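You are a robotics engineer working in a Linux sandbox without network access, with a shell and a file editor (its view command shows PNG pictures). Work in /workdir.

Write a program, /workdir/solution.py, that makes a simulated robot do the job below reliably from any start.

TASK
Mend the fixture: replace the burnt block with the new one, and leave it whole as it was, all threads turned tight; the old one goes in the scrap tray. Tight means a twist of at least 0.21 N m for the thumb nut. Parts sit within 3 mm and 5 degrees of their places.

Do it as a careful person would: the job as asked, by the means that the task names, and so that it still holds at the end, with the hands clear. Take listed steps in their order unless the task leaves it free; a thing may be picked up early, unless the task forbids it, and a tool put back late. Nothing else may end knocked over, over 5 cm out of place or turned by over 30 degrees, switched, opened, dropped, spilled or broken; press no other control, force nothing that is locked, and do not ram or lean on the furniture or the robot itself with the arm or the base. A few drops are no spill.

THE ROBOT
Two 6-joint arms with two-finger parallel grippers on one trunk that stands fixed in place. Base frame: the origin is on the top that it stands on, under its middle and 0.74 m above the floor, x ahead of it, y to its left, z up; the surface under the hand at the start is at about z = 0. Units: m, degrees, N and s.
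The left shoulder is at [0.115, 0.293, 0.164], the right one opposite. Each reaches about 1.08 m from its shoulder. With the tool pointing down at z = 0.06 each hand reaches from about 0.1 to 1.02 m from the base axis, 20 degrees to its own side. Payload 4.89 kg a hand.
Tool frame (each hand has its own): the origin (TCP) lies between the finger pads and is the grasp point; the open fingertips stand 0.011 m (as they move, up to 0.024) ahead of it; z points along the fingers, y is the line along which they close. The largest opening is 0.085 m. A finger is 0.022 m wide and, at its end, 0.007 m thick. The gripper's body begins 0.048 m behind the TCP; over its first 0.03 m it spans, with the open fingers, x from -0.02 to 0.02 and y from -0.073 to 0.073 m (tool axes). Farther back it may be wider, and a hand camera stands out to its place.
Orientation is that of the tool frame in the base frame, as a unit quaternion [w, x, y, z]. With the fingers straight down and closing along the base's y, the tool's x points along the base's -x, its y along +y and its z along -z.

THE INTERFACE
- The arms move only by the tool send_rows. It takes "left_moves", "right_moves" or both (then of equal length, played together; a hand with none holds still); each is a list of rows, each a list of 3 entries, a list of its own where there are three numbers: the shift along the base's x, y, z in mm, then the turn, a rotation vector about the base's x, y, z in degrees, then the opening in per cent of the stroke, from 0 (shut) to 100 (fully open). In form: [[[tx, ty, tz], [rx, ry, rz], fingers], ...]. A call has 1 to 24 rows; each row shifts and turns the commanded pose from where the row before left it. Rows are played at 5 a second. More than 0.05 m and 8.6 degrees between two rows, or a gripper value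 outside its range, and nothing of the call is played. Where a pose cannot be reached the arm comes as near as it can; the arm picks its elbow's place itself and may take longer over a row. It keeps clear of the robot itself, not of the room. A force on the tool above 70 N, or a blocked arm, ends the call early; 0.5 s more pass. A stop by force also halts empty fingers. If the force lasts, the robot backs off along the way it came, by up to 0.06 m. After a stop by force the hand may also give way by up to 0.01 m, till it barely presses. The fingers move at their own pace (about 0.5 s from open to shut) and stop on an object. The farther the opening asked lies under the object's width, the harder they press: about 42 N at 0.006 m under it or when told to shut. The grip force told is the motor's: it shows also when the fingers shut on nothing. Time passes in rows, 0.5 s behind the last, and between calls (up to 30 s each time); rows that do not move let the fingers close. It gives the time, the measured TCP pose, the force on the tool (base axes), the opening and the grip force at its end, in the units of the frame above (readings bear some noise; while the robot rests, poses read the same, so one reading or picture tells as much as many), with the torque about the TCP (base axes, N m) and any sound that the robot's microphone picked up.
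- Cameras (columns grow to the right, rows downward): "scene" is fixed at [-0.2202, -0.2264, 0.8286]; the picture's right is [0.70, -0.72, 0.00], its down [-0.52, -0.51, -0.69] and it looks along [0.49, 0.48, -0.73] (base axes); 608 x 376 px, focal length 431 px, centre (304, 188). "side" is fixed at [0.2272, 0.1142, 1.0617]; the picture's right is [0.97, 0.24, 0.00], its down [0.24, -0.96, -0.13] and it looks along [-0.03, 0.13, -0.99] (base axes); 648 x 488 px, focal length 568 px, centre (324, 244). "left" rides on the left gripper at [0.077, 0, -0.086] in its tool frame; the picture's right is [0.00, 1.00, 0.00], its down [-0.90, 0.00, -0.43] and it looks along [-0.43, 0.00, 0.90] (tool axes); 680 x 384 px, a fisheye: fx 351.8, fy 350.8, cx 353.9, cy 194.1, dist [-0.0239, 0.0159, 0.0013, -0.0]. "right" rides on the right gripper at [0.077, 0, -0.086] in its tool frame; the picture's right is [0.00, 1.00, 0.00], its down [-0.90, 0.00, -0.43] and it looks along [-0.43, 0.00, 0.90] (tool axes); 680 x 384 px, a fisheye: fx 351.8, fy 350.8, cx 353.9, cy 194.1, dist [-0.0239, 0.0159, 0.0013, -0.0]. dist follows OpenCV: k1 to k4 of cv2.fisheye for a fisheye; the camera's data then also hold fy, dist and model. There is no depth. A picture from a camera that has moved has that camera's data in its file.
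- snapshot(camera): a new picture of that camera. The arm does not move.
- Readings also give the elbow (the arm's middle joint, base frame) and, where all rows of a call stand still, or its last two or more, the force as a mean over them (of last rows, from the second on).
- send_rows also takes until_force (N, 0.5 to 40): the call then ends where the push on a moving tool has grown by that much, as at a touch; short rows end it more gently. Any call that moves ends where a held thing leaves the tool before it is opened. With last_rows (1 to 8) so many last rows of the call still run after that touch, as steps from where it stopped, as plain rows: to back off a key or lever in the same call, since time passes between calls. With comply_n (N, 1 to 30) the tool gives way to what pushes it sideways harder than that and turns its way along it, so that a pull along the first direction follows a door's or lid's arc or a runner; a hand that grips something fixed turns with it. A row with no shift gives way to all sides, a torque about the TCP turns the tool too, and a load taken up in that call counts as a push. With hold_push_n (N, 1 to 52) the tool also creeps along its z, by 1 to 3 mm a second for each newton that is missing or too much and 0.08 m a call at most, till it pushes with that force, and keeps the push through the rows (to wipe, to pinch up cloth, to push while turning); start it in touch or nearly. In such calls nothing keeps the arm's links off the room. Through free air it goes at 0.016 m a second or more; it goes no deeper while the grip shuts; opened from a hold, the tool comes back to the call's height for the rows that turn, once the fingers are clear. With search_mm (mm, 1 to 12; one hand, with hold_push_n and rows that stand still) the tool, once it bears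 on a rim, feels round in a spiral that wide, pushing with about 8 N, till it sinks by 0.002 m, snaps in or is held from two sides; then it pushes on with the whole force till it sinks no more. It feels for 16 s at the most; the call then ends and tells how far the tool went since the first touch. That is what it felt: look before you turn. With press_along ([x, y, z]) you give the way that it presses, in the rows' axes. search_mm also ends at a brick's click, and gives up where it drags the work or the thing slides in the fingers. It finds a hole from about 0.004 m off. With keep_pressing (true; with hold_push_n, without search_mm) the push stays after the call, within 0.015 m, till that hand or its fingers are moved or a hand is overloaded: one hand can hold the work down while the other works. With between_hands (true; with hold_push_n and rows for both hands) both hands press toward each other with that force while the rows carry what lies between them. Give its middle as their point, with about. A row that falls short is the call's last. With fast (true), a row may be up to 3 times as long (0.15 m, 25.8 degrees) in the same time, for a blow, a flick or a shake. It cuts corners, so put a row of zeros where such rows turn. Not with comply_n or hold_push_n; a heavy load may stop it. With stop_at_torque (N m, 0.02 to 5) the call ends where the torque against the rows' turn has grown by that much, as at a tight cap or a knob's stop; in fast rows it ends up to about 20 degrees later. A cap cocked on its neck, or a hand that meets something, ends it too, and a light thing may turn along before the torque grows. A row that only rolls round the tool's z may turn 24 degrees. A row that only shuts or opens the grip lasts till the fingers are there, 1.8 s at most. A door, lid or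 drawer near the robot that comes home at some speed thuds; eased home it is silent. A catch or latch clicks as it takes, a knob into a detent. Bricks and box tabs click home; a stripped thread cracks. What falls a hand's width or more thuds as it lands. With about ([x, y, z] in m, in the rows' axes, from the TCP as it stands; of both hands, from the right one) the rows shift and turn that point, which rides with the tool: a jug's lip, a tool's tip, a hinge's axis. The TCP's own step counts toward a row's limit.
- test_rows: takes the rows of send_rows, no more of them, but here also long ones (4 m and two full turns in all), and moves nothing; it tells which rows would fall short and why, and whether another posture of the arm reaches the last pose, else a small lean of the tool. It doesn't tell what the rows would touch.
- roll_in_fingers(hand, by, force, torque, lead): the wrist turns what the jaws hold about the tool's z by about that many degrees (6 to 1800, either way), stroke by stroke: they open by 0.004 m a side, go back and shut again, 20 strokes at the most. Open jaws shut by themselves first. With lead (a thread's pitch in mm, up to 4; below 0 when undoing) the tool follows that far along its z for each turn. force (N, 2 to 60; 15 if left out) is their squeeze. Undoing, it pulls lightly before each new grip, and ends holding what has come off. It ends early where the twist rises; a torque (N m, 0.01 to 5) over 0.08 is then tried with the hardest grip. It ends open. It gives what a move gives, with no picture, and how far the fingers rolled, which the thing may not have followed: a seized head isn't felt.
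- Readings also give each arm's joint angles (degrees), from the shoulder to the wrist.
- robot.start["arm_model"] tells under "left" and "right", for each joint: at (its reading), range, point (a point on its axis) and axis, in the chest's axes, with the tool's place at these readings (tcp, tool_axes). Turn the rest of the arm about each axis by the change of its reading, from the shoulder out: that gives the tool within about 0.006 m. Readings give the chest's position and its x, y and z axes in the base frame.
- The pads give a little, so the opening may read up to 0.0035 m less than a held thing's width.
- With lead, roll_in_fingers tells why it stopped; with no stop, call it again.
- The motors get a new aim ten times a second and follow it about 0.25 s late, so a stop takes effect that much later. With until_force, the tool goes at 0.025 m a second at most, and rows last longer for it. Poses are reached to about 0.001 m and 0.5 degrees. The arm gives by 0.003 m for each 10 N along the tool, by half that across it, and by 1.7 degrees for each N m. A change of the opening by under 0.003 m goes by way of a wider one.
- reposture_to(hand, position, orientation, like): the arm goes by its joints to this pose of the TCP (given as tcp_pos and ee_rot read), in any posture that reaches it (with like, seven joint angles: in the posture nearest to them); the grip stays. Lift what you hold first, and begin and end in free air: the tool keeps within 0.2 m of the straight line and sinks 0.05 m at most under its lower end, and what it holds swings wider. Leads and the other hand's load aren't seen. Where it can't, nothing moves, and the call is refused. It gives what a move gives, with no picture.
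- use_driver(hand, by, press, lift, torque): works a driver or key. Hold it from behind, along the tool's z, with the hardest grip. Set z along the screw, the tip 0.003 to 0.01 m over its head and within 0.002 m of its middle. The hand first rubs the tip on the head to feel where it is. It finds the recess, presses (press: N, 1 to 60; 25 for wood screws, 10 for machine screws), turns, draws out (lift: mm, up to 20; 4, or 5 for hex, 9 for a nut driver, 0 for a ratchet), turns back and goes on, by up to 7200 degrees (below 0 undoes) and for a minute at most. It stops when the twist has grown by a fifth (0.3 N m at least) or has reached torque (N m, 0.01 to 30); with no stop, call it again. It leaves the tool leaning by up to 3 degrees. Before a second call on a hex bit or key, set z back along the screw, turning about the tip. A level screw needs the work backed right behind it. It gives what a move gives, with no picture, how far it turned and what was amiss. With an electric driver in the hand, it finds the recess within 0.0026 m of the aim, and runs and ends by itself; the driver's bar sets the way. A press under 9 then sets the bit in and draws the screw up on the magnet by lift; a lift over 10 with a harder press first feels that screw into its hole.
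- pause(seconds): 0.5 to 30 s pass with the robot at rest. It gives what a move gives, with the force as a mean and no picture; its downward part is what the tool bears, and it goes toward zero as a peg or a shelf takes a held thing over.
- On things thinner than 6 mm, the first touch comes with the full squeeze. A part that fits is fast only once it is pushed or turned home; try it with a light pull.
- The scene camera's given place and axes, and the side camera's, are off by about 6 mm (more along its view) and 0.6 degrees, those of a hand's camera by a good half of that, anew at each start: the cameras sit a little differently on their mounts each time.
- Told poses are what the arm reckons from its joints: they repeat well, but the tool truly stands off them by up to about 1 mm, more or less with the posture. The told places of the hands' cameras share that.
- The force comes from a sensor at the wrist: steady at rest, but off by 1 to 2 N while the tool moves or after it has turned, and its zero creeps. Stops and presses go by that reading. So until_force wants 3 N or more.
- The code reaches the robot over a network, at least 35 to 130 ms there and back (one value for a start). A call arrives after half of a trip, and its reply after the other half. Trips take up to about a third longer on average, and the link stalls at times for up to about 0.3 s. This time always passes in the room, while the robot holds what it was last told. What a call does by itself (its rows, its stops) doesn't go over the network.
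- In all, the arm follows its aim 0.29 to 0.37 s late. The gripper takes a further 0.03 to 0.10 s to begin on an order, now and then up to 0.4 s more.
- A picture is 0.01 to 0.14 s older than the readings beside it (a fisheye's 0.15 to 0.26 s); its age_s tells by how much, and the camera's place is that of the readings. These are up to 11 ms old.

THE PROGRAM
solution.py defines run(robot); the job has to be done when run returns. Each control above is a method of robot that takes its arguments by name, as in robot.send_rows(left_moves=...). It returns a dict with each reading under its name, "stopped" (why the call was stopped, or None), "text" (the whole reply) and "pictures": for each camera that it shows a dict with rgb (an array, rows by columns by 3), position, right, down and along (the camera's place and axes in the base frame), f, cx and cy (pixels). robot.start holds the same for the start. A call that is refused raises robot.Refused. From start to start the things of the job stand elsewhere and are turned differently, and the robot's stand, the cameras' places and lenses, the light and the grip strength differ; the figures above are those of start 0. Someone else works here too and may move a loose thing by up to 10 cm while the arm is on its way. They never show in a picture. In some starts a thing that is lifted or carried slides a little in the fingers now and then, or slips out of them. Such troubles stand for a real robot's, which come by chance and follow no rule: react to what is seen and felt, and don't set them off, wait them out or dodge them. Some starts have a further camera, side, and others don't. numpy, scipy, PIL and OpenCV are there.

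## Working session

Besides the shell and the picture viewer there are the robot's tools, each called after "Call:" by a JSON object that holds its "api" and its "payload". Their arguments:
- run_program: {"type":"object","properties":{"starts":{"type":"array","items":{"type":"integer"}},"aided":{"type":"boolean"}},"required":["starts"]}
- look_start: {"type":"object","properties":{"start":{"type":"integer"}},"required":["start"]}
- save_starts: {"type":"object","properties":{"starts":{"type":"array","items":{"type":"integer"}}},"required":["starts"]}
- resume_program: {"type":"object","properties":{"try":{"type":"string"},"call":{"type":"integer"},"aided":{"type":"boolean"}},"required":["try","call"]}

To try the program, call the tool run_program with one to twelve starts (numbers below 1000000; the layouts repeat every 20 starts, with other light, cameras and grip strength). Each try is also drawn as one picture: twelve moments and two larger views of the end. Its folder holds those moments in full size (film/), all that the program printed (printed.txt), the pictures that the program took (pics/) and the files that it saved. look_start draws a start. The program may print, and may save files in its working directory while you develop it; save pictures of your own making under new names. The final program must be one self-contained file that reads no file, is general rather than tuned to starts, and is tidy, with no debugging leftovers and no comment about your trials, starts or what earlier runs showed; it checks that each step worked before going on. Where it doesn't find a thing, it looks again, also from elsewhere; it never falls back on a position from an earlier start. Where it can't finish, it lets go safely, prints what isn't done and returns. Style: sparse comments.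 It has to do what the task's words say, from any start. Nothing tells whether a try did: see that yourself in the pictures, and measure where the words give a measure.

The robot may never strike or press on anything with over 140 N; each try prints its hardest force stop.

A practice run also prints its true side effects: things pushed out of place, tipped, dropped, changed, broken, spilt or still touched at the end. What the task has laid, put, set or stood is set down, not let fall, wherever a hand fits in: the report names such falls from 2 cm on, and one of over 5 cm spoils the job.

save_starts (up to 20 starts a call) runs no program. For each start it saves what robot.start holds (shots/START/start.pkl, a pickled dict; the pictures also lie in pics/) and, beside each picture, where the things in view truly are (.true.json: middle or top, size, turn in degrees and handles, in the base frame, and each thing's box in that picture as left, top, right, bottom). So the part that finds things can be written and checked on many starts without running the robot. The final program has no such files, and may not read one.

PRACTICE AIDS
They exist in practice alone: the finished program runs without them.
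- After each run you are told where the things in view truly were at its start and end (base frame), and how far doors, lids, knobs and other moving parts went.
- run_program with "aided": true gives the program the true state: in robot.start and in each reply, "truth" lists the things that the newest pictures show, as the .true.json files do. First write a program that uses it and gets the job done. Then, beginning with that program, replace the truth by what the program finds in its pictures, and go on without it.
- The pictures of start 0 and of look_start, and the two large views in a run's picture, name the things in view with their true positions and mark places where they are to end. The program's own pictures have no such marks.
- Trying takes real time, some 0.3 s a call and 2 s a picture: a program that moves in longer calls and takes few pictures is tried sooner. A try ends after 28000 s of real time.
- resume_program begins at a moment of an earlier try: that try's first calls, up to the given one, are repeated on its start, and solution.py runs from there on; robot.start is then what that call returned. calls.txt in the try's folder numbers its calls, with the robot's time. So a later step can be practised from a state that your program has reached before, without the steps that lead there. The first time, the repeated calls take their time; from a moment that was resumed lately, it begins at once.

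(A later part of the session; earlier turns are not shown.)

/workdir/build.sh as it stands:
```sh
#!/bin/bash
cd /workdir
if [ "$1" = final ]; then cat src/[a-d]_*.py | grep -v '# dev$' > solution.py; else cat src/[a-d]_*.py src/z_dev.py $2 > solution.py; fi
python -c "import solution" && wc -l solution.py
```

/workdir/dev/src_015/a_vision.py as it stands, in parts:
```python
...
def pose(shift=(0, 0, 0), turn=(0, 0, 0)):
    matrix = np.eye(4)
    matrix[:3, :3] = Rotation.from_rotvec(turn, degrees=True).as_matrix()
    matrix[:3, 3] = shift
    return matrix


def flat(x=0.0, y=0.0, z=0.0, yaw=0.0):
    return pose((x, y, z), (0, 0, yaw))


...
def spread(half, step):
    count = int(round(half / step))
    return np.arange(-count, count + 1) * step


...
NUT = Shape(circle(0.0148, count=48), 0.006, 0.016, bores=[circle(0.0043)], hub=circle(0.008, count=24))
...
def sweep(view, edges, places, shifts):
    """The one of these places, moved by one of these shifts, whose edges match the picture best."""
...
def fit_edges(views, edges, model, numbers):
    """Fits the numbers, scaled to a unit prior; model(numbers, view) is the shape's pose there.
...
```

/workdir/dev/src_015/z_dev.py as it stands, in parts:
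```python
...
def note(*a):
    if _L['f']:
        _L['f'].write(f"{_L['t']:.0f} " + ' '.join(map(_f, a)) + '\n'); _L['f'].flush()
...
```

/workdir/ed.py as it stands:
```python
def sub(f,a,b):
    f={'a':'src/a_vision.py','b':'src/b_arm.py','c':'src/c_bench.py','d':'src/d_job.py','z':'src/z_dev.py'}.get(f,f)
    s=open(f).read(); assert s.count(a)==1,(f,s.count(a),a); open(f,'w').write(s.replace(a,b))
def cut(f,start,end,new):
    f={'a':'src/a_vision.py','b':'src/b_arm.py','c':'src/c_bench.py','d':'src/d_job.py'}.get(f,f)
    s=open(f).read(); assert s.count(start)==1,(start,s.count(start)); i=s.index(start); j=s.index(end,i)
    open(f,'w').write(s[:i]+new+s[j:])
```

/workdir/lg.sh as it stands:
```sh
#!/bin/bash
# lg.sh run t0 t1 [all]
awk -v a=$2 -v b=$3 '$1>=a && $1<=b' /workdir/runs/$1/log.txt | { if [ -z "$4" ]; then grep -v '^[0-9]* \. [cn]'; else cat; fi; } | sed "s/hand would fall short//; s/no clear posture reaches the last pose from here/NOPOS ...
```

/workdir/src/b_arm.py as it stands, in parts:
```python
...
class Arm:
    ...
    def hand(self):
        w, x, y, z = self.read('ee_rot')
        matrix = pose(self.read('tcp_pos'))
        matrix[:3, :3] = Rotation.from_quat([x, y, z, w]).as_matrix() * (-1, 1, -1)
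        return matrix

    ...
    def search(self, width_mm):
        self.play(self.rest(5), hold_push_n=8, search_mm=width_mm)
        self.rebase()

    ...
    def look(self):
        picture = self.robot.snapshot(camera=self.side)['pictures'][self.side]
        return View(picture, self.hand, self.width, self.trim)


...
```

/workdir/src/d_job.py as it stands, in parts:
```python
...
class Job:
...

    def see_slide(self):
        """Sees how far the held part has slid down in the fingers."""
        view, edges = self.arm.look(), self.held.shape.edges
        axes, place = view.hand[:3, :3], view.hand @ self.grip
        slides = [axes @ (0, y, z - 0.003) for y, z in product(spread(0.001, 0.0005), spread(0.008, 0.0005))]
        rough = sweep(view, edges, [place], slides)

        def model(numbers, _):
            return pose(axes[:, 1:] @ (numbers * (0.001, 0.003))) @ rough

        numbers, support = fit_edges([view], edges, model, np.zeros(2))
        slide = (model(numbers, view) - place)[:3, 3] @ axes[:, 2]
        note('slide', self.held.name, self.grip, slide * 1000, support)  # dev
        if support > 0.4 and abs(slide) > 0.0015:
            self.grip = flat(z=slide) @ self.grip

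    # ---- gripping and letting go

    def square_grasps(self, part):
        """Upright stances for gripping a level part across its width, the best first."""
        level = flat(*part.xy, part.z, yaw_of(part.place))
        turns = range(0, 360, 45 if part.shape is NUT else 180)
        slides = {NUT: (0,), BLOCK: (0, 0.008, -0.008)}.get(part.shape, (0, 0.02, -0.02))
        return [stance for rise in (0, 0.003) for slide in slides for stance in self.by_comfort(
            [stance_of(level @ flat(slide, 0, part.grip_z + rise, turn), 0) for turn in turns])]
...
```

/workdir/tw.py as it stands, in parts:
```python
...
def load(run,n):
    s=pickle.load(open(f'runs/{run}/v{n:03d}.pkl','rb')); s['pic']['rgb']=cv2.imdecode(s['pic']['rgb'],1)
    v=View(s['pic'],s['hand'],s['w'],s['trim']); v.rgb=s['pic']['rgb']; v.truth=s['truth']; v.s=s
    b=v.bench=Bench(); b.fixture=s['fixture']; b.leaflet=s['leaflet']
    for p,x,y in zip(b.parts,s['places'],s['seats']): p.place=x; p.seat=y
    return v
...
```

View /workdir/runs/021_start115/film.png

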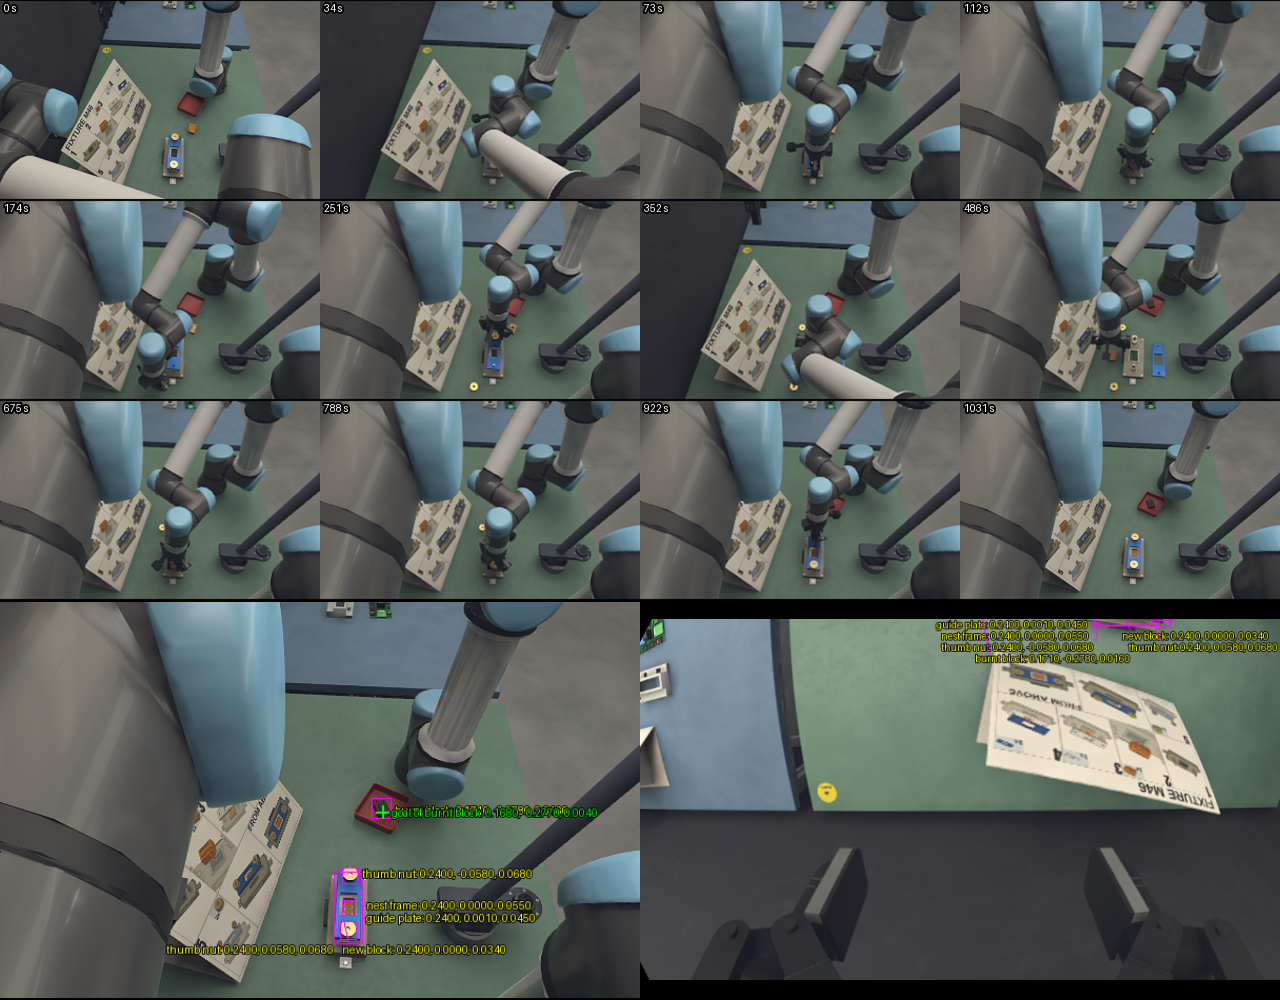

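```bash
cd /workdir && cat > t18.py <<'EOF'
from tw import *
import os,re
out={}
for run in sorted(os.listdir('runs')):
    if run[:3] not in sys.argv[1:] or not os.path.exists(f'runs/{run}/log.txt'): continue
    L=[l for l in open(f'runs/{run}/log.txt') if not re.match(r'\d+ \. [cn]',l)]
    for i,l in enumerate(L):
        if ' slide ' in l and ' hold ' in L[i-2] and 'lowered' in L[i+1]:
            n=int(L[i-1].split()[-1]); v=load(run,n); part=v.bench.parts[v.s['held']]; grip=v.s['grip']
            axes,place=v.hand[:3,:3],v.hand@grip; edges=part.shape.edges
            t0=time.time()
            slides=[axes@(x,y,z-0.003) for x,y,z in product(spread(0.004,0.0005),spread(0.001,0.0005),spread(0.008,0.0005))]
            rough=sweep(v,edges,[place],slides)
            def model(numbers,_): return pose(axes@(numbers*(0.002,0.001,0.003)))@rough
            numbers,support=fit_edges([v],edges,model,np.zeros(3))
            s=(model(numbers,v)-place)[:3,3]@axes*1000
            low=[x for x in L[i+1:i+6] if 'lowered' in x]
            fin=[re.search(r'(True|False) (\S+) (\[.*?\])',x).groups() for x in low]
            old=l.split()[-2:]
            out.setdefault(part.name.split()[-1],[]).append([*s,float(old[0]),float(fin[-1][1])])
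            if len(fin)>1 or abs(s).max()>1.2 or abs(float(old[0]))>1.2: print(run,n,part.name,s.round(1),round(support,2),'old',old,[(f[1],f[2][:12]) for f in fin],round(time.time()-t0,1))
for k,a in out.items():
    a=np.array(a); print(k,len(a),np.median(a,0),1.48*np.median(abs(a-np.median(a,0)),0))
EOF
python t18.py 010 014 016 021
```

```text
014_start20 100 nest frame [-1.2 -0.1 -0.4] 0.81 old ['-1.25', '0.62'] [('22.10', '[ 0.1 0. 22.'), ('-1.20', '[ 0. 0.9 0.3')] 0.1
014_start20 104 first thumb nut [ 1.1 -0.7  0.8] 0.65 old ['2.09', '0.56'] [('6.60', '[ 0. 0.4 6.6'), ('1.80', '[-1.4 -0.3 1')] 0.1
014_start24 39 new block [-1.  -0.1 -0.4] 0.77 old ['-1.42', '0.60'] [('4.60', '[ 0.1 0.6 4.'), ('0.10', '[-0.3 1.9 0.')] 0.1
014_start24 55 guide plate [-0.6  0.2  0. ] 0.84 old ['-0.42', '0.70'] [('18.50', '[ 0.7 0. 18.'), ('-0.10', '[ 0.9 0.3 -0')] 0.2
014_start24 71 nest frame [-1.6  0.4  0.4] 0.79 old ['-0.68', '0.64'] [('0.00', '[ 0.7 0.2 0.')] 0.2
014_start24 82 first thumb nut [-0.1 -0.3  1.2] 0.79 old ['1.07', '0.74'] [('3.50', '[-0.2 0.1 3.'), ('-0.00', '[-0.7 -0.2 0')] 0.1
014_start24 87 second thumb nut [-0.2 -0.3  0.2] 0.73 old ['0.00', '0.75'] [('3.20', '[-0.2 0.1 3.'), ('-0.60', '[ 0.1 0.6 -0')] 0.1
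014_start31 54 new block [-0.5 -0.7 -0.8] 0.76 old ['-1.31', '0.76'] [('4.20', '[-0.9 0.4 4.'), ('0.20', '[-1.2 1.3 0.')] 0.1
014_start31 58 guide plate [-0.2 -1.  -3.5] 0.87 old ['-3.68', '0.82'] [('19.40', '[ 0.1 0.3 19'), ('0.20', '[-1.2 1.1 0.')] 0.2
014_start31 82 nest frame [-1.  -0.7  0.3] 0.82 old ['0.11', '0.59'] [('21.10', '[-0.1 0.6 21'), ('0.20', '[-2. 0.1 0.1')] 0.2
014_start39 88 nest frame [ 0.4  0.8 -0. ] 0.88 old ['0.28', '0.87'] [('4.60', '[-0.1 -0.7 4'), ('0.80', '[ 0.1 1.2 -0')] 0.1
014_start39 92 first thumb nut [-0.7 -0.5  1.1] 0.75 old ['0.40', '0.82'] [('3.50', '[-0.2 -0.3 3'), ('-1.20', '[-1.1 -0.6 -')] 0.1
014_start39 101 second thumb nut [-1.1 -0.8  1.5] 0.76 old ['0.27', '0.64'] [('0.60', '[-0.4 0.3 0.')] 0.1
014_start47 90 guide plate [ 0.2 -0.3 -4.7] 0.93 old ['-4.54', '0.92'] [('-0.40', '[ 0.6 0.6 -0')] 0.1
014_start47 100 first thumb nut [0.1 0.4 0.9] 0.76 old ['1.06', '0.76'] [('3.60', '[ 0.1 -0.3 3'), ('-0.80', '[-0. -1.1 -0')] 0.1
014_start47 105 second thumb nut [-0.6  0.7  1. ] 0.73 old ['0.37', '0.71'] [('3.70', '[ 0.3 -0.2 3'), ('-0.20', '[-0.3 -0.7 -')] 0.1
016_start29 33 new block [-0.2  0.6 -0.4] 1.0 old ['-0.65', '0.96'] [('5.10', '[ 0.2 0.2 5.'), ('0.10', '[-0.5 -0.4 0')] 0.1
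016_start29 38 guide plate [ 1.2 -0.9 -0.6] 0.88 old ['-0.56', '0.58'] [('31.20', '[ 0.3 0.2 31'), ('-0.00', '[-0.6 -1.6 -')] 0.1
016_start29 42 nest frame [-0.5 -0.8 -0. ] 0.81 old ['-0.27', '0.80'] [('8.10', '[-0. 0.7 8.1'), ('-0.70', '[-0.6 -0.2 -')] 0.1
016_start29 46 first thumb nut [-0.8 -1.   0. ] 0.7 old ['-0.70', '0.67'] [('5.00', '[ 0.3 -0.4 5'), ('0.80', '[-0.8 0.8 0.')] 0.1
016_start29 51 second thumb nut [ 0.1 -1.1  0.3] 0.62 old ['0.39', '0.64'] [('3.70', '[ 0.2 0.4 3.'), ('0.00', '[-0.5 0.5 0.')] 0.1
016_start30 33 new block [ 1.6 -0.6 -0.5] 0.96 old ['2.32', '0.64'] [('2.30', '[ 0.7 1.3 2.')] 0.1
016_start30 36 guide plate [ 0.3  0.6 -0.6] 0.87 old ['-0.43', '0.73'] [('19.10', '[ 0.5 1.1 19'), ('0.10', '[-0.2 -0.3 0')] 0.1
016_start30 43 first thumb nut [-1.1  0.3  1.2] 0.71 old ['0.09', '0.70'] [('-0.20', '[ 0. -0.1 -0')] 0.1
016_start30 47 second thumb nut [-0.8  0.6  0.5] 0.69 old ['-0.30', '0.71'] [('4.30', '[ 0.4 0.4 4.'), ('0.20', '[-0. -0.1 0.')] 0.1
016_start33 45 first thumb nut [0.7 0.2 1.1] 0.72 old ['1.75', '0.67'] [('5.90', '[ 0.3 0.2 5.'), ('1.50', '[-1. -1.3 1.')] 0.1
016_start34 33 new block [-0.2  0.   0.2] 0.61 old ['-0.11', '0.69'] [('4.30', '[-0.1 -0.2 4'), ('4.40', '[-0. -0.4 4.')] 0.1
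016_start34 48 new block [-1.1 -0.1  0.4] 0.9 old ['-1.64', '0.65'] [('3.60', '[ 0.6 -0.1 3'), ('-1.70', '[ 0.1 -1.6 -')] 0.1
021_start100 37 new block [ 0.2 -0.1 -0.1] 0.96 old ['0.14', '0.94'] [('4.90', '[ 0.5 0.6 4.'), ('0.20', '[-0.7 -0.3 0')] 0.1
021_start100 44 nest frame [-0.3 -0.3  0.6] 0.85 old ['0.35', '0.79'] [('8.40', '[ 0.2 0.3 8.'), ('-1.10', '[-0.3 -0.5 -')] 0.2
021_start100 48 first thumb nut [-0.6  0.2  0.8] 0.74 old ['0.14', '0.75'] [('4.50', '[ 0.6 0.3 4.'), ('0.70', '[ 0.2 -0.5 0')] 0.1
021_start101 33 new block [-0.8  0.6  0.3] 0.94 old ['-1.33', '0.67'] [('5.20', '[ 0.2 -0.1 5'), ('-2.00', '[-0.2 -1.1 -')] 0.1
021_start101 47 second thumb nut [-0.5  0.4  1.3] 0.76 old ['0.76', '0.72'] [('0.50', '[ 0.2 -0.2 0')] 0.1
021_start102 44 first thumb nut [ 0.3 -0.8  0.7] 0.81 old ['0.96', '0.74'] [('4.10', '[-0.3 0.4 4.'), ('0.10', '[-1. -0. 0.1')] 0.1
021_start103 33 new block [-2.   0.7  1.2] 0.94 old ['-2.79', '0.71'] [('2.40', '[ 0.7 -0.5 2')] 0.1
021_start103 36 guide plate [-0.5 -0.2  0.3] 0.91 old ['-0.07', '0.79'] [('18.80', '[ 0.3 -0.4 1'), ('-0.20', '[-0.5 -0.4 -')] 0.1
021_start103 48 second thumb nut [-0.9  0.2  1.2] 0.65 old ['0.30', '0.73'] [('0.40', '[ 0.2 -0.1 0')] 0.1
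021_start105 33 new block [-0.7 -0.2 -0.3] 0.9 old ['-1.53', '0.75'] [('3.20', '[ 0.1 -0.4 3'), ('-1.50', '[ 0.2 -1.3 -')] 0.1
021_start105 49 guide plate [-0.3  0.2  0.3] 0.9 old ['0.10', '0.81'] [('17.90', '[-0.4 0.7 17'), ('-0.90', '[ 0.4 -1.3 -')] 0.1
021_start105 53 nest frame [-0.7 -0.4  0.4] 0.88 old ['-0.27', '0.87'] [('7.30', '[ 0.3 0.1 7.'), ('-0.60', '[-1.2 0.4 -0')] 0.2
021_start107 37 guide plate [ 0.9  0.7 -0.1] 0.8 old ['0.48', '0.65'] [('30.90', '[ 0.1 0.4 30'), ('0.20', '[ 1.1 -0.9 0')] 0.2
021_start107 41 nest frame [ 0.4  0.8 -0.3] 0.84 old ['0.02', '0.71'] [('5.40', '[-0.1 0.5 5.'), ('-0.90', '[ 1.6 0.6 -0')] 0.1
021_start115 35 new block [1.5 0.2 0. ] 0.94 old ['3.13', '0.71'] [('3.10', '[-0.2 1.4 3.'), ('3.20', '[ 0.3 1.2 3.')] 0.1
021_start115 53 guide plate [-0.  -0.   0.2] 0.74 old ['0.19', '0.75'] [('18.90', '[ 0.5 0.1 18'), ('-0.20', '[-0.7 0.5 -0')] 0.1
021_start115 60 first thumb nut [-0.  -0.6  0.4] 0.75 old ['0.46', '0.76'] [('4.10', '[-0.1 -0.2 4'), ('0.50', '[-0.9 -0.1 0')] 0.1
plate 17 [ 0.09 -0.14  0.01  0.1   0.  ] [0.51 0.41 0.53 0.52 0.3 ]
frame 17 [-0.26 -0.1  -0.03 -0.01 -0.3 ] [0.74 0.64 0.42 0.33 0.44]
nut 34 [-0.36  0.21  0.76  0.37  0.4 ] [0.47 0.66 0.42 0.32 0.3 ]
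block 18 [ 0.   -0.07 -0.07 -0.19  0.1 ] [1.   0.5  0.38 1.18 0.15]
```

```bash
cd /workdir && cat > e13.py <<'EOF'
from ed import *
cut('d','    def see_slide(self','    # ---- gripping and letting go','''    def see_slide(self):
        """Sees how far the held part has slid down or along the pads."""
        view, edges = self.arm.look(), self.held.shape.edges
        axes, place = view.hand[:3, :3], view.hand @ self.grip
        slides = product(spread(0.003, 0.0005), spread(0.001, 0.0005), spread(0.008, 0.0005) - 0.003)
        rough = sweep(view, edges, [place], np.array(list(slides)) @ axes.T)

        def model(numbers, _):
            return pose(axes @ (numbers * (0.002, 0.001, 0.003))) @ rough

        numbers, support = fit_edges([view], edges, model, np.zeros(3))
        along, _, up = (model(numbers, view) - place)[:3, 3] @ axes
        note('slide', self.held.name, self.grip, along * 1000, up * 1000, support)  # dev
        if support > 0.4 and up < -0.0015:
            self.grip = flat(z=up) @ self.grip
        if support > 0.7 and (self.held.shape is not NUT or abs(along) > 0.0015):
            self.grip = flat(along) @ self.grip

''')
EOF
python e13.py && ./build.sh dev && t=$(grep "STEP fit the guide" runs/021_start105/log.txt | cut -d' ' -f1); ./lg.sh 021_start105 $t $((t+190)) "" 170 | grep -v "variant\|fits\|try [fsb]\|try ne\|view"
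```

```text
1902 solution.py
427 locate new block [290.7 50.1 22.0 y-90.1 t0.2]
427 STEP fit the guide plate
432 try guide plate [411.1 310.0 -0.0 y89.9 t0.0] [410.7 310.0 0.0 y89.9 t0.0] 1.00
432 locate guide plate [410.7 310.0 0.0 y89.9 t0.0]
455 lump [551. 330. -8.] [524.2 337.6 -32.2 y-114.3 t31.7] 0.24 0.96
455 all round guide plate 4 None
464 try guide plate [410.7 310.0 0.0 y89.9 t0.0] [405.6 315.2 0.0 y91.7 t0.0] 0.00
464 try guide plate [501.4 343.3 0.0 y91.3 t0.0] [500.5 342.8 -0.0 y91.3 t0.0] 0.95
464 try guide plate [501.4 343.3 0.0 y91.3 t0.0] [500.5 342.8 -0.0 y91.3 t0.0] 0.95
464 locate guide plate [500.5 342.8 -0.0 y91.3 t0.0]
466 try guide plate [500.5 342.8 -0.0 y91.3 t0.0] [500.8 342.9 -0.1 y91.5 t0.0] 1.00
466 locate guide plate [500.8 342.9 -0.1 y91.5 t0.0]
491 lump [498. 341. 4.] [500.4 342.7 -0.3 y-88.4 t0.5] 0.92 0.98
491 all round guide plate 4 [500.4 342.7 -0.3 y91.6 t0.5]
503 change left (0.4, 0.1, 0.6)
521 try guide plate [500.4 342.7 0.0 y91.6 t0.0] [499.4 341.9 0.0 y91.4 t0.0] 1.00
521 locate guide plate [499.4 341.9 0.0 y91.4 t0.0]
532 hold guide plate [-1.0 0.0 -23.3 y-0.0 t0.2] [91. 0. 0.] 50.00
542 slide guide plate [-1.0 0.0 -23.3 y-0.0 t0.2] 0.10 0.81
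548 lowered guide plate False 17.90 [-0.4 0.7 17.9 0.2 -0. -0.5] [0.8, 0.1, -1.1]
548 slide guide plate [-1.0 0.0 -23.3 y-0.0 t0.2] -0.10 0.70
567 EXTRA ['the left tool went since the first touch: [0.0004, -0.0021, -0.0007]']
568 lowered guide plate True -0.90 [ 0.4 -1.3 -0.9 1.3 -0.2 -0.5] [-1.1, 0.7, 0.6]
576 try guide plate [289.7 49.4 40.0 y89.8 t0.0] [289.4 48.6 39.5 y90.5 t0.3] 1.00
576 locate guide plate [289.4 48.6 39.5 y90.5 t0.3]
576 STEP fit the nest frame
576 change right (0.44, 0.31, 0.58)
593 locate nest frame [325.5 245.8 -0.1 y89.6 t0.0]
599 hold nest frame [-0.0 -0.0 -22.9 y-0.0 t0.3] [90. 0. 0.] 50.00
605 slide nest frame [-0.0 -0.0 -22.9 y-0.0 t0.3] -0.27 0.87
611 lowered nest frame False 7.30 [ 0.3 0.1 7.3 -0. 0.1 0.4] [0.0, 1.5, -2.3]
611 slide nest frame [-0.0 -0.0 -22.9 y-0.0 t0.3] 0.59 0.57
```

Call:
{"api": "run_program", "payload": {"starts": [106,108,109,110,111,112,113,114,116,117,118,119]}}

```text
start 106: the program ran to its end; ended at 1279 s after 959 calls; force stops 0; side effects: none; picture: runs/022_start106/film.png
truly, at the start (base frame, m): new block middle [0.387, -0.143, 0.012], turned 20.0 degrees; guide plate middle [0.29, 0.05, 0.045], turned -90.0 degrees; nest frame middle [0.29, 0.05, 0.055], turned -90.0 degrees; thumb nut middle [0.29, 0.108, 0.068], turned -90.0 degrees; thumb nut middle [0.29, -0.008, 0.068], turned -90.0 degrees; burnt block middle [0.29, 0.05, 0.034], turned -90.0 degrees; head scrap top [0.18, -0.16, 0.004], turned -79.0 degrees; fixture leaflet middle [0.563, 0.123, 0.133], turned -105.0 degrees
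truly, at the end (base frame, m): new block middle [0.29, 0.05, 0.034], turned -90.0 degrees; guide plate middle [0.29, 0.051, 0.045], turned -90.0 degrees; nest frame middle [0.29, 0.05, 0.055], turned -90.0 degrees; thumb nut middle [0.29, 0.108, 0.068], turned -150.0 degrees; thumb nut middle [0.29, -0.008, 0.068], turned -62.0 degrees; burnt block middle [0.181, -0.158, 0.016], turned -124.0 degrees; head scrap top [0.18, -0.16, 0.004], turned -79.0 degrees
Setback with the nest frame: stopped in row 10 (right hand): the held thing left the tool; the commanded pose is now the measured one
Setback with the first thumb nut: stopped in row 7 (right hand): the held thing left the tool; the commanded pose is now the measured one
Setback with the first thumb nut: there is no clear way for the hand
Setback with the first thumb nut: the fingers met something on the way to the first thumb nut
The first thumb nut bears a twist of 0.40 N m.
The second thumb nut bears a twist of 0.34 N m.
The fixture is mended and the burnt block lies in the scrap tray.

start 108: the program ran to its end; ended at 879 s after 604 calls; force stops 0; side effects: none; picture: runs/022_start108/film.png
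truly, at the start (base frame, m): new block middle [0.393, 0.171, 0.012], turned 177.0 degrees; guide plate middle [0.29, 0.1, 0.045], turned -90.0 degrees; nest frame middle [0.29, 0.1, 0.055], turned -90.0 degrees; thumb nut middle [0.29, 0.158, 0.068], turned -90.0 degrees; thumb nut middle [0.29, 0.042, 0.068], turned -90.0 degrees; burnt block middle [0.29, 0.1, 0.034], turned -90.0 degrees; head scrap top [0.211, -0.073, 0.004], turned 132.0 degrees; fixture leaflet middle [0.552, 0.185, 0.133], turned -89.0 degrees; scrap tray middle [0.211, -0.073, 0.013], turned 132.0 degrees
truly, at the end (base frame, m): new block middle [0.29, 0.1, 0.034], turned -89.0 degrees; guide plate middle [0.29, 0.101, 0.045], turned -90.0 degrees; nest frame middle [0.289, 0.101, 0.055], turned -90.0 degrees; thumb nut middle [0.29, 0.158, 0.068], turned -108.0 degrees; thumb nut middle [0.29, 0.042, 0.068], turned -108.0 degrees; burnt block middle [0.211, -0.073, 0.016], turned -138.0 degrees; head scrap top [0.211, -0.073, 0.004], turned 132.0 degrees
The first thumb nut bears a twist of 0.39 N m.
The second thumb nut bears a twist of 0.36 N m.
The fixture is mended and the burnt block lies in the scrap tray.

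start 109: the program ran to its end; ended at 932 s after 630 calls; force stops 0; side effects: none; picture: runs/022_start109/film.png
truly, at the start (base frame, m): new block middle [0.394, -0.001, 0.012], turned -36.0 degrees; guide plate middle [0.29, 0.15, 0.045], turned -90.0 degrees; nest frame middle [0.29, 0.15, 0.055], turned -90.0 degrees; thumb nut middle [0.29, 0.208, 0.068], turned -90.0 degrees; thumb nut middle [0.29, 0.092, 0.068], turned -90.0 degrees; burnt block middle [0.29, 0.15, 0.034], turned -90.0 degrees; head scrap top [0.176, -0.129, 0.004], turned -5.0 degrees; fixture leaflet middle [0.579, 0.038, 0.133], turned -102.0 degrees; scrap tray middle [0.176, -0.129, 0.013], turned -5.0 degrees
truly, at the end (base frame, m): new block middle [0.29, 0.15, 0.034], turned -90.0 degrees; guide plate middle [0.289, 0.15, 0.045], turned -90.0 degrees; nest frame middle [0.29, 0.15, 0.055], turned -90.0 degrees; thumb nut middle [0.29, 0.208, 0.068], turned -150.0 degrees; thumb nut middle [0.29, 0.092, 0.068], turned -106.0 degrees; burnt block middle [0.177, -0.126, 0.016], turned -140.0 degrees; head scrap top [0.176, -0.129, 0.004], turned -5.0 degrees
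The first thumb nut bears a twist of 0.34 N m.
The second thumb nut bears a twist of 0.34 N m.
The fixture is mended and the burnt block lies in the scrap tray.

start 110: the program ran to its end; ended at 988 s after 690 calls; force stops 0; side effects: none; picture: runs/022_start110/film.png
truly, at the start (base frame, m): new block middle [0.411, -0.113, 0.012], turned 58.0 degrees; guide plate middle [0.34, 0.1, 0.045], turned -90.0 degrees; nest frame middle [0.34, 0.1, 0.055], turned -90.0 degrees; thumb nut middle [0.34, 0.158, 0.068], turned -90.0 degrees; thumb nut middle [0.34, 0.042, 0.068], turned -90.0 degrees; burnt block middle [0.34, 0.1, 0.034], turned -90.0 degrees; head scrap top [0.264, -0.101, 0.004], turned 173.0 degrees; fixture leaflet middle [0.567, 0.164, 0.133], turned -96.0 degrees; scrap tray middle [0.264, -0.101, 0.013], turned 173.0 degrees
truly, at the end (base frame, m): new block middle [0.34, 0.1, 0.034], turned -90.0 degrees; guide plate middle [0.34, 0.1, 0.045], turned -90.0 degrees; nest frame middle [0.341, 0.1, 0.055], turned -90.0 degrees; thumb nut middle [0.34, 0.158, 0.068], turned -110.0 degrees; thumb nut middle [0.34, 0.042, 0.068], turned -62.0 degrees; burnt block middle [0.264, -0.099, 0.016], turned -142.0 degrees; head scrap top [0.264, -0.101, 0.004], turned 173.0 degrees
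Setback with the guide plate: stopped in row 10 (right hand): the held thing left the tool; the commanded pose is now the measured one
The first thumb nut bears a twist of 0.35 N m.
The second thumb nut bears a twist of 0.30 N m.
The fixture is mended and the burnt block lies in the scrap tray.

start 111: the program ran to its end; ended at 913 s after 667 calls; force stops 0; side effects: none; picture: runs/022_start111/film.png
truly, at the start (base frame, m): new block middle [0.264, 0.038, 0.012], turned -168.0 degrees; guide plate middle [0.34, 0.05, 0.045], turned -90.0 degrees; nest frame middle [0.34, 0.05, 0.055], turned -90.0 degrees; thumb nut middle [0.34, 0.108, 0.068], turned -90.0 degrees; thumb nut middle [0.34, -0.008, 0.068], turned -90.0 degrees; burnt block middle [0.34, 0.05, 0.034], turned -90.0 degrees; head scrap top [0.292, -0.138, 0.004], turned 155.0 degrees; fixture leaflet middle [0.579, 0.018, 0.133], turned -70.0 degrees; scrap tray middle [0.292, -0.138, 0.013], turned 155.0 degrees
truly, at the end (base frame, m): new block middle [0.34, 0.05, 0.034], turned -90.0 degrees; guide plate middle [0.34, 0.051, 0.045], turned -90.0 degrees; nest frame middle [0.341, 0.05, 0.055], turned -90.0 degrees; thumb nut middle [0.34, 0.108, 0.068], turned -108.0 degrees; thumb nut middle [0.34, -0.008, 0.068], turned -62.0 degrees; burnt block middle [0.291, -0.138, 0.016], turned -160.0 degrees; head scrap top [0.292, -0.138, 0.004], turned 155.0 degrees
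The first thumb nut bears a twist of 0.32 N m.
The second thumb nut bears a twist of 0.32 N m.
The fixture is mended and the burnt block lies in the scrap tray.

start 112: the program ran to its end; ended at 967 s after 678 calls; force stops 0; side effects: none; picture: runs/022_start112/film.png
truly, at the start (base frame, m): new block middle [0.331, -0.017, 0.012], turned 27.0 degrees; guide plate middle [0.34, 0.15, 0.045], turned -90.0 degrees; nest frame middle [0.34, 0.15, 0.055], turned -90.0 degrees; thumb nut middle [0.34, 0.208, 0.068], turned -90.0 degrees; thumb nut middle [0.34, 0.092, 0.068], turned -90.0 degrees; burnt block middle [0.34, 0.15, 0.034], turned -90.0 degrees; head scrap top [0.368, -0.181, 0.004], turned -98.0 degrees; fixture leaflet middle [0.554, 0.15, 0.133], turned -76.0 degrees; scrap tray middle [0.368, -0.181, 0.013], turned -98.0 degrees
truly, at the end (base frame, m): new block middle [0.34, 0.15, 0.034], turned -90.0 degrees; guide plate middle [0.34, 0.15, 0.045], turned -90.0 degrees; nest frame middle [0.339, 0.15, 0.055], turned -90.0 degrees; thumb nut middle [0.34, 0.208, 0.068], turned -105.0 degrees; thumb nut middle [0.34, 0.092, 0.068], turned -108.0 degrees; burnt block middle [0.367, -0.178, 0.016], turned -144.0 degrees; head scrap top [0.368, -0.181, 0.004], turned -98.0 degrees
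Setback with the nest frame: stopped in row 8 (right hand): the held thing left the tool; the commanded pose is now the measured one
The first thumb nut bears a twist of 0.34 N m.
The second thumb nut bears a twist of 0.32 N m.
The fixture is mended and the burnt block lies in the scrap tray.

start 113: the program ran to its end; ended at 951 s after 640 calls; force stops 0; side effects: none; picture: runs/022_start113/film.png
truly, at the start (base frame, m): new block middle [0.191, -0.206, 0.012], turned -106.0 degrees; guide plate middle [0.34, 0.05, 0.045], turned -90.0 degrees; nest frame middle [0.34, 0.05, 0.055], turned -90.0 degrees; thumb nut middle [0.34, 0.108, 0.068], turned -90.0 degrees; thumb nut middle [0.34, -0.008, 0.068], turned -90.0 degrees; burnt block middle [0.34, 0.05, 0.034], turned -90.0 degrees; head scrap top [0.349, -0.139, 0.004], turned 8.0 degrees; fixture leaflet middle [0.635, -0.048, 0.133], turned -95.0 degrees; scrap tray middle [0.349, -0.139, 0.013], turned 8.0 degrees
truly, at the end (base frame, m): new block middle [0.34, 0.05, 0.034], turned -90.0 degrees; guide plate middle [0.339, 0.051, 0.045], turned -90.0 degrees; nest frame middle [0.341, 0.05, 0.055], turned -90.0 degrees; thumb nut middle [0.34, 0.108, 0.068], turned -105.0 degrees; thumb nut middle [0.34, -0.008, 0.068], turned -61.0 degrees; burnt block middle [0.35, -0.137, 0.016], turned -172.0 degrees; head scrap top [0.349, -0.139, 0.004], turned 8.0 degrees
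Setback with the guide plate: the guide plate slipped out of the fingers
The first thumb nut bears a twist of 0.30 N m.
The second thumb nut bears a twist of 0.30 N m.
The fixture is mended and the burnt block lies in the scrap tray.

start 114: the program ran to its end; ended at 958 s after 652 calls; force stops 0; side effects: none; picture: runs/022_start114/film.png
truly, at the start (base frame, m): new block middle [0.286, -0.159, 0.012], turned 72.0 degrees; guide plate middle [0.34, 0.05, 0.045], turned -90.0 degrees; nest frame middle [0.34, 0.05, 0.055], turned -90.0 degrees; thumb nut middle [0.34, 0.108, 0.068], turned -90.0 degrees; thumb nut middle [0.34, -0.008, 0.068], turned -90.0 degrees; burnt block middle [0.34, 0.05, 0.034], turned -90.0 degrees; head scrap top [0.187, 0.019, 0.004], turned -55.0 degrees; fixture leaflet middle [0.553, 0.051, 0.133], turned -89.0 degrees
truly, at the end (base frame, m): new block middle [0.34, 0.05, 0.034], turned -90.0 degrees; guide plate middle [0.339, 0.049, 0.045], turned -90.0 degrees; nest frame middle [0.34, 0.051, 0.055], turned -89.0 degrees; thumb nut middle [0.34, 0.108, 0.068], turned -109.0 degrees; thumb nut middle [0.34, -0.008, 0.068], turned -62.0 degrees; burnt block middle [0.187, 0.019, 0.016], turned -101.0 degrees; head scrap top [0.187, 0.019, 0.004], turned -55.0 degrees
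Setback with the new block: stopped in row 8 (right hand): the held thing left the tool; the commanded pose is now the measured one
The first thumb nut bears a twist of 0.35 N m.
The second thumb nut bears a twist of 0.35 N m.
The fixture is mended and the burnt block lies in the scrap tray.

start 116: the program ran to its end; ended at 891 s after 600 calls; force stops 0; side effects: none; picture: runs/022_start116/film.png
truly, at the start (base frame, m): new block middle [0.152, 0.053, 0.012], turned 170.0 degrees; guide plate middle [0.29, 0.15, 0.045], turned -90.0 degrees; nest frame middle [0.29, 0.15, 0.055], turned -90.0 degrees; thumb nut middle [0.29, 0.208, 0.068], turned -90.0 degrees; thumb nut middle [0.29, 0.092, 0.068], turned -90.0 degrees; burnt block middle [0.29, 0.15, 0.034], turned -90.0 degrees; head scrap top [0.334, -0.105, 0.004], turned -103.0 degrees; fixture leaflet middle [0.492, 0.28, 0.133], turned -85.0 degrees; scrap tray middle [0.334, -0.105, 0.013], turned -103.0 degrees
truly, at the end (base frame, m): new block middle [0.29, 0.15, 0.034], turned -90.0 degrees; guide plate middle [0.29, 0.15, 0.045], turned -90.0 degrees; nest frame middle [0.29, 0.15, 0.055], turned -90.0 degrees; thumb nut middle [0.29, 0.208, 0.068], turned -151.0 degrees; thumb nut middle [0.29, 0.092, 0.068], turned -105.0 degrees; burnt block middle [0.335, -0.103, 0.016], turned -148.0 degrees; head scrap top [0.334, -0.105, 0.004], turned -103.0 degrees
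The first thumb nut bears a twist of 0.28 N m.
The second thumb nut bears a twist of 0.32 N m.
The fixture is mended and the burnt block lies in the scrap tray.

start 117: the program ran to its end; ended at 1137 s after 770 calls; force stops 0; side effects: none; picture: runs/022_start117/film.png
truly, at the start (base frame, m): new block middle [0.472, -0.068, 0.012], turned -155.0 degrees; guide plate middle [0.34, 0.1, 0.045], turned -90.0 degrees; nest frame middle [0.34, 0.1, 0.055], turned -90.0 degrees; thumb nut middle [0.34, 0.158, 0.068], turned -90.0 degrees; thumb nut middle [0.34, 0.042, 0.068], turned -90.0 degrees; burnt block middle [0.34, 0.1, 0.034], turned -90.0 degrees; head scrap top [0.368, -0.206, 0.004], turned -121.0 degrees; fixture leaflet middle [0.634, 0.005, 0.133], turned -85.0 degrees; scrap tray middle [0.368, -0.206, 0.013], turned -121.0 degrees
truly, at the end (base frame, m): new block middle [0.34, 0.1, 0.034], turned -90.0 degrees; guide plate middle [0.34, 0.1, 0.045], turned -90.0 degrees; nest frame middle [0.34, 0.1, 0.055], turned -90.0 degrees; thumb nut middle [0.34, 0.158, 0.068], turned -108.0 degrees; thumb nut middle [0.34, 0.042, 0.068], turned -151.0 degrees; burnt block middle [0.37, -0.208, 0.016], turned -166.0 degrees; head scrap top [0.368, -0.206, 0.004], turned -121.0 degrees
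Setback with the second thumb nut: stopped in row 12 (right hand): the held thing left the tool; the commanded pose is now the measured one
The first thumb nut bears a twist of 0.32 N m.
Setback with the second thumb nut: the fingers did not close on the second thumb nut
The second thumb nut bears a twist of 0.33 N m.
The fixture is mended and the burnt block lies in the scrap tray.

start 118: the program ran to its end; ended at 831 s after 609 calls; force stops 0; side effects: none; picture: runs/022_start118/film.png
truly, at the start (base frame, m): new block middle [0.4, -0.059, 0.012], turned 140.0 degrees; guide plate middle [0.29, 0.15, 0.045], turned -90.0 degrees; nest frame middle [0.29, 0.15, 0.055], turned -90.0 degrees; thumb nut middle [0.29, 0.208, 0.068], turned -90.0 degrees; thumb nut middle [0.29, 0.092, 0.068], turned -90.0 degrees; burnt block middle [0.29, 0.15, 0.034], turned -90.0 degrees; head scrap top [0.262, -0.203, 0.004], turned -118.0 degrees; fixture leaflet middle [0.592, 0.025, 0.133], turned -94.0 degrees; scrap tray middle [0.262, -0.203, 0.013], turned -118.0 degrees
truly, at the end (base frame, m): new block middle [0.29, 0.15, 0.034], turned -90.0 degrees; guide plate middle [0.29, 0.149, 0.045], turned -90.0 degrees; nest frame middle [0.29, 0.15, 0.055], turned -90.0 degrees; thumb nut middle [0.29, 0.208, 0.068], turned -150.0 degrees; thumb nut middle [0.29, 0.092, 0.068], turned -106.0 degrees; burnt block middle [0.262, -0.206, 0.016], turned -163.0 degrees; head scrap top [0.262, -0.203, 0.004], turned -118.0 degrees
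The first thumb nut bears a twist of 0.37 N m.
The second thumb nut bears a twist of 0.34 N m.
The fixture is mended and the burnt block lies in the scrap tray.

start 119: the program ran to its end; ended at 1691 s after 1324 calls; force stops 0; side effects: none; picture: runs/022_start119/film.png
truly, at the start (base frame, m): new block middle [0.153, 0.076, 0.012], turned -64.0 degrees; guide plate middle [0.34, 0.2, 0.045], turned -90.0 degrees; nest frame middle [0.34, 0.2, 0.055], turned -90.0 degrees; thumb nut middle [0.34, 0.258, 0.068], turned -90.0 degrees; thumb nut middle [0.34, 0.142, 0.068], turned -90.0 degrees; burnt block middle [0.34, 0.2, 0.034], turned -90.0 degrees; head scrap top [0.31, -0.146, 0.004], turned -87.0 degrees; fixture leaflet middle [0.579, 0.223, 0.133], turned -89.0 degrees; scrap tray middle [0.31, -0.146, 0.013], turned -87.0 degrees
truly, at the end (base frame, m): new block middle [0.34, 0.2, 0.034], turned -90.0 degrees; guide plate middle [0.34, 0.2, 0.045], turned -90.0 degrees; nest frame middle [0.339, 0.201, 0.055], turned -90.0 degrees; thumb nut middle [0.34, 0.258, 0.068], turned -104.0 degrees; thumb nut middle [0.34, 0.142, 0.068], turned -106.0 degrees; burnt block middle [0.309, -0.144, 0.016], turned -132.0 degrees; head scrap top [0.31, -0.146, 0.004], turned -87.0 degrees
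The first thumb nut bears a twist of 0.33 N m.
The second thumb nut bears a twist of 0.38 N m.
The fixture is mended and the burnt block lies in the scrap tray.
```

```bash
cd /workdir; grep -H EXTRA runs/022*/log.txt | grep -v "first touch" | cut -c1-200; grep -E "STEP|hold|set_down|all round|locate|change" runs/022_start119/log.txt | cut -c1-130 | head -90
```

```text
0 STEP find the parts
6 change left (0.44, 0.31, 0.58)
16 STEP measure the fixture
38 change right (0.44, 0.31, 0.58)
75 STEP lay the first thumb nut aside
85 locate first thumb nut [339.0 258.0 60.0 y89.8 t0.0]
99 hold first thumb nut [-0.3 0.0 -26.7 y0.0 t0.1] [67. 0. 0.] 27.50
161 . c104 r {'until_force': 4} [339.4 258.1 93.7] j 57.10 -144.50 F [0.2, 0.1, 0.0] Tz 0.03 w 27.50 g 38.80 stopped in row 3 (rig
184 . c113 r {'until_force': 4} [330. 349.7 26.9] j 61.20 4.10 F [0.3, -0.6, 0.8] Tz 0.01 w 27.50 g 38.60 stopped in row 14 (right
184 set_down first thumb nut True -0.50 [57. 0. 0.]
187 locate first thumb nut [329.0 349.3 0.0 y57.2 t0.0]
187 STEP lay the second thumb nut aside
190 locate second thumb nut [338.6 142.0 60.0 y89.8 t0.0]
202 hold second thumb nut [-0.7 -0.0 -26.8 y-0.0 t0.3] [67. 0. 0.] 27.50
265 . c157 r {'until_force': 4} [339.1 142.2 94.1] j 51.20 -150.30 F [-0.1, -0.2, -0.2] Tz -0.02 w 27.50 g 38.50 stopped in row 3 
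288 . c166 r {'until_force': 4} [309.9 50.4 27. ] j 47.40 -3.80 F [-0.3, 0.1, 0.4] Tz 0.03 w 27.50 g 38.40 stopped in row 14 (righ
288 set_down second thumb nut True -0.40 [51. 0. -0.]
292 locate second thumb nut [309.3 50.2 0.0 y51.2 t0.0]
292 STEP lay the nest frame aside
295 locate nest frame [338.8 200.0 50.0 y89.8 t0.0]
301 hold nest frame [-0.3 0.0 -23.1 y-0.0 t0.0] [90. 0. 0.] 50.00
311 . c183 r {'until_force': 4} [410.2 20.6 23.2] j 37.80 -52.10 F [0.1, 0.1, 0.4] Tz 0.04 w 50.00 g 38.80 stopped in row 14 (righ
311 set_down nest frame True 0.10 [90. 0. -0.]
314 locate nest frame [409.5 20.5 -0.0 y89.7 t0.0]
314 STEP lay the first thumb nut aside
314 STEP lay the second thumb nut aside
314 STEP lay the guide plate aside
318 locate guide plate [338.8 200.0 40.0 y89.8 t0.0]
323 hold guide plate [-0.2 0.0 -23.1 y0.0 t0.2] [90. 0. 0.] 50.00
334 . c199 r {'until_force': 4} [415.2 380.3 23.2] j 57.30 -32.60 F [-0.6, 0.1, -0.5] Tz 0.02 w 50.00 g 39.50 stopped in row 13 (r
334 set_down guide plate True 0.10 [90. 0. -0.]
337 locate guide plate [414.5 380.2 -0.0 y89.8 t0.0]
337 STEP scrap the burnt block
340 locate burnt block [338.8 200.0 22.0 y89.8 t0.0]
347 hold burnt block [0.3 -0.0 -32.9 y0.0 t0.2] [90. 0. 0.] 30.00
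354 locate scrap tray [308.5 -143.5 -0.0 y93.1 t0.0]
360 . c220 r {'until_force': 4} [ 308.2 -143.9 37.1] j 26.80 -21.40 F [0.4, -0.4, 1.5] Tz 0.01 w 30.00 g 38.90 stopped in row 13 (
360 set_down burnt block True 0.20 [48. 0. 0.]
363 locate burnt block [308.1 -143.7 4.0 y48.3 t0.0]
365 locate scrap tray [308.4 -145.5 -0.1 y93.1 t0.0]
365 STEP find the pocket's key
369 STEP fit the new block
372 locate new block [151.4 76.1 0.0 y-64.0 t0.0]
378 hold new block [-0.1 0.0 -32.3 y-180.0 t0.1] [116. 0. 0.] 30.00
388 . c244 r {'until_force': 4} [339.1 200.7 61.5] j 54.50 -35.20 F [1.1, -0.6, -0.1] Tz 0.00 w 30.00 g 38.50 stopped in row 10 (r
406 . c246 r {'hold_push_n': 8, 'search_mm': 4} [339.2 199.8 56.7] j 54.70 -35.80 F [-1.8, 9.1, 7.0] Tz -0.10 w 30.00 g 38.60 
408 . c247 r {'until_force': 7} [339.1 200. 56.7] j 54.80 -35.60 F [0.3, 0.4, 1.0] Tz -0.02 w 30.00 g 38.60 stopped in row 4 (righ
412 locate new block [339.1 199.6 22.2 y-89.7 t0.4]
412 STEP fit the guide plate
416 locate guide plate [414.8 380.3 0.0 y89.8 t0.0]
421 hold guide plate [0.1 -0.0 -23.4 y0.0 t0.1] [90. 0. 0.] 50.00
434 . c267 r {'until_force': 7} [338.9 199.7 80.7] j 54.40 -35.30 F [0.7, -0.3, -0.7] Tz -0.01 w 50.00 g 39.00 stopped in row 8 (r
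440 . c269 r {'hold_push_n': 8, 'search_mm': 4} [339.4 198.6 63.1] j 54.10 -36.20 F [0.6, 0.0, -0.2] Tz 0.01 w 50.00 g 39.10 stopp
442 . c270 r {'until_force': 7} [339.3 198.7 63.1] j 54.10 -36.20 F [0.3, -0.2, 0.3] Tz -0.01 w 50.00 g 38.80 stopped in row 3 (ri
446 locate guide plate [338.4 199.3 40.2 y90.2 t0.2]
446 STEP fit the nest frame
448 locate nest frame [409.4 20.7 -0.1 y89.6 t0.0]
454 hold nest frame [0.2 0.0 -23.0 y-0.0 t0.2] [90. 0. 0.] 50.00
464 . c288 r {'until_force': 4} [338.4 199.5 94.9] j 54.40 -35.40 F [-0.1, 0.6, -0.4] Tz 0.01 w 50.00 g 39.30 stopped in row 8 (ri
469 . c290 r {'hold_push_n': 8, 'search_mm': 4} [339.1 200. 72.5] j 53.90 -36.00 F [0.1, -0.7, 0.4] Tz -0.03 w 50.00 g 38.80 stopp
471 . c291 r {'until_force': 7} [339. 200. 72.3] j 53.80 -36.10 F [-0.5, -0.6, 2.3] Tz 0.00 w 50.00 g 38.70 stopped in row 3 (righ
474 locate nest frame [338.2 200.2 50.9 y89.7 t0.5]
474 STEP tighten the first thumb nut
477 locate first thumb nut [329.1 349.1 -0.0 y57.2 t0.0]
484 hold first thumb nut [-0.1 -0.0 -26.9 y0.0 t0.2] [57. 0. 0.] 27.50
494 . c311 r {'until_force': 7} [339.3 258.1 94.6] j 57.10 12.10 F [-0.1, -0.2, 0.5] Tz 0.01 w 27.50 g 39.80 stopped in row 4 (rig
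497 locate first thumb nut [338.7 258.0 67.5 y44.8 t0.2]
503 hold first thumb nut [0.0 0.0 -26.5 y0.0 t0.3] [45. 0. 0.] 27.50
1062 locate first thumb nut [338.8 257.5 60.1 y51.0 t0.4]
1062 STEP tighten the second thumb nut
1065 locate second thumb nut [309.1 50.1 0.0 y51.2 t0.0]
1071 hold second thumb nut [-0.4 -0.0 -26.7 y-0.0 t0.3] [51. 0. 0.] 27.50
1081 . c808 r {'until_force': 7} [339.4 141.9 94.4] j 51.30 6.60 F [-0.1, 0.2, 0.5] Tz 0.00 w 27.50 g 38.70 stopped in row 3 (righ
1084 locate second thumb nut [339.0 142.2 67.1 y44.8 t0.1]
1090 hold second thumb nut [0.2 -0.0 -26.6 y0.0 t0.2] [45. 0. 0.] 27.50
1676 locate second thumb nut [339.0 142.2 59.5 y47.0 t0.2]
1676 STEP check the fixture
```

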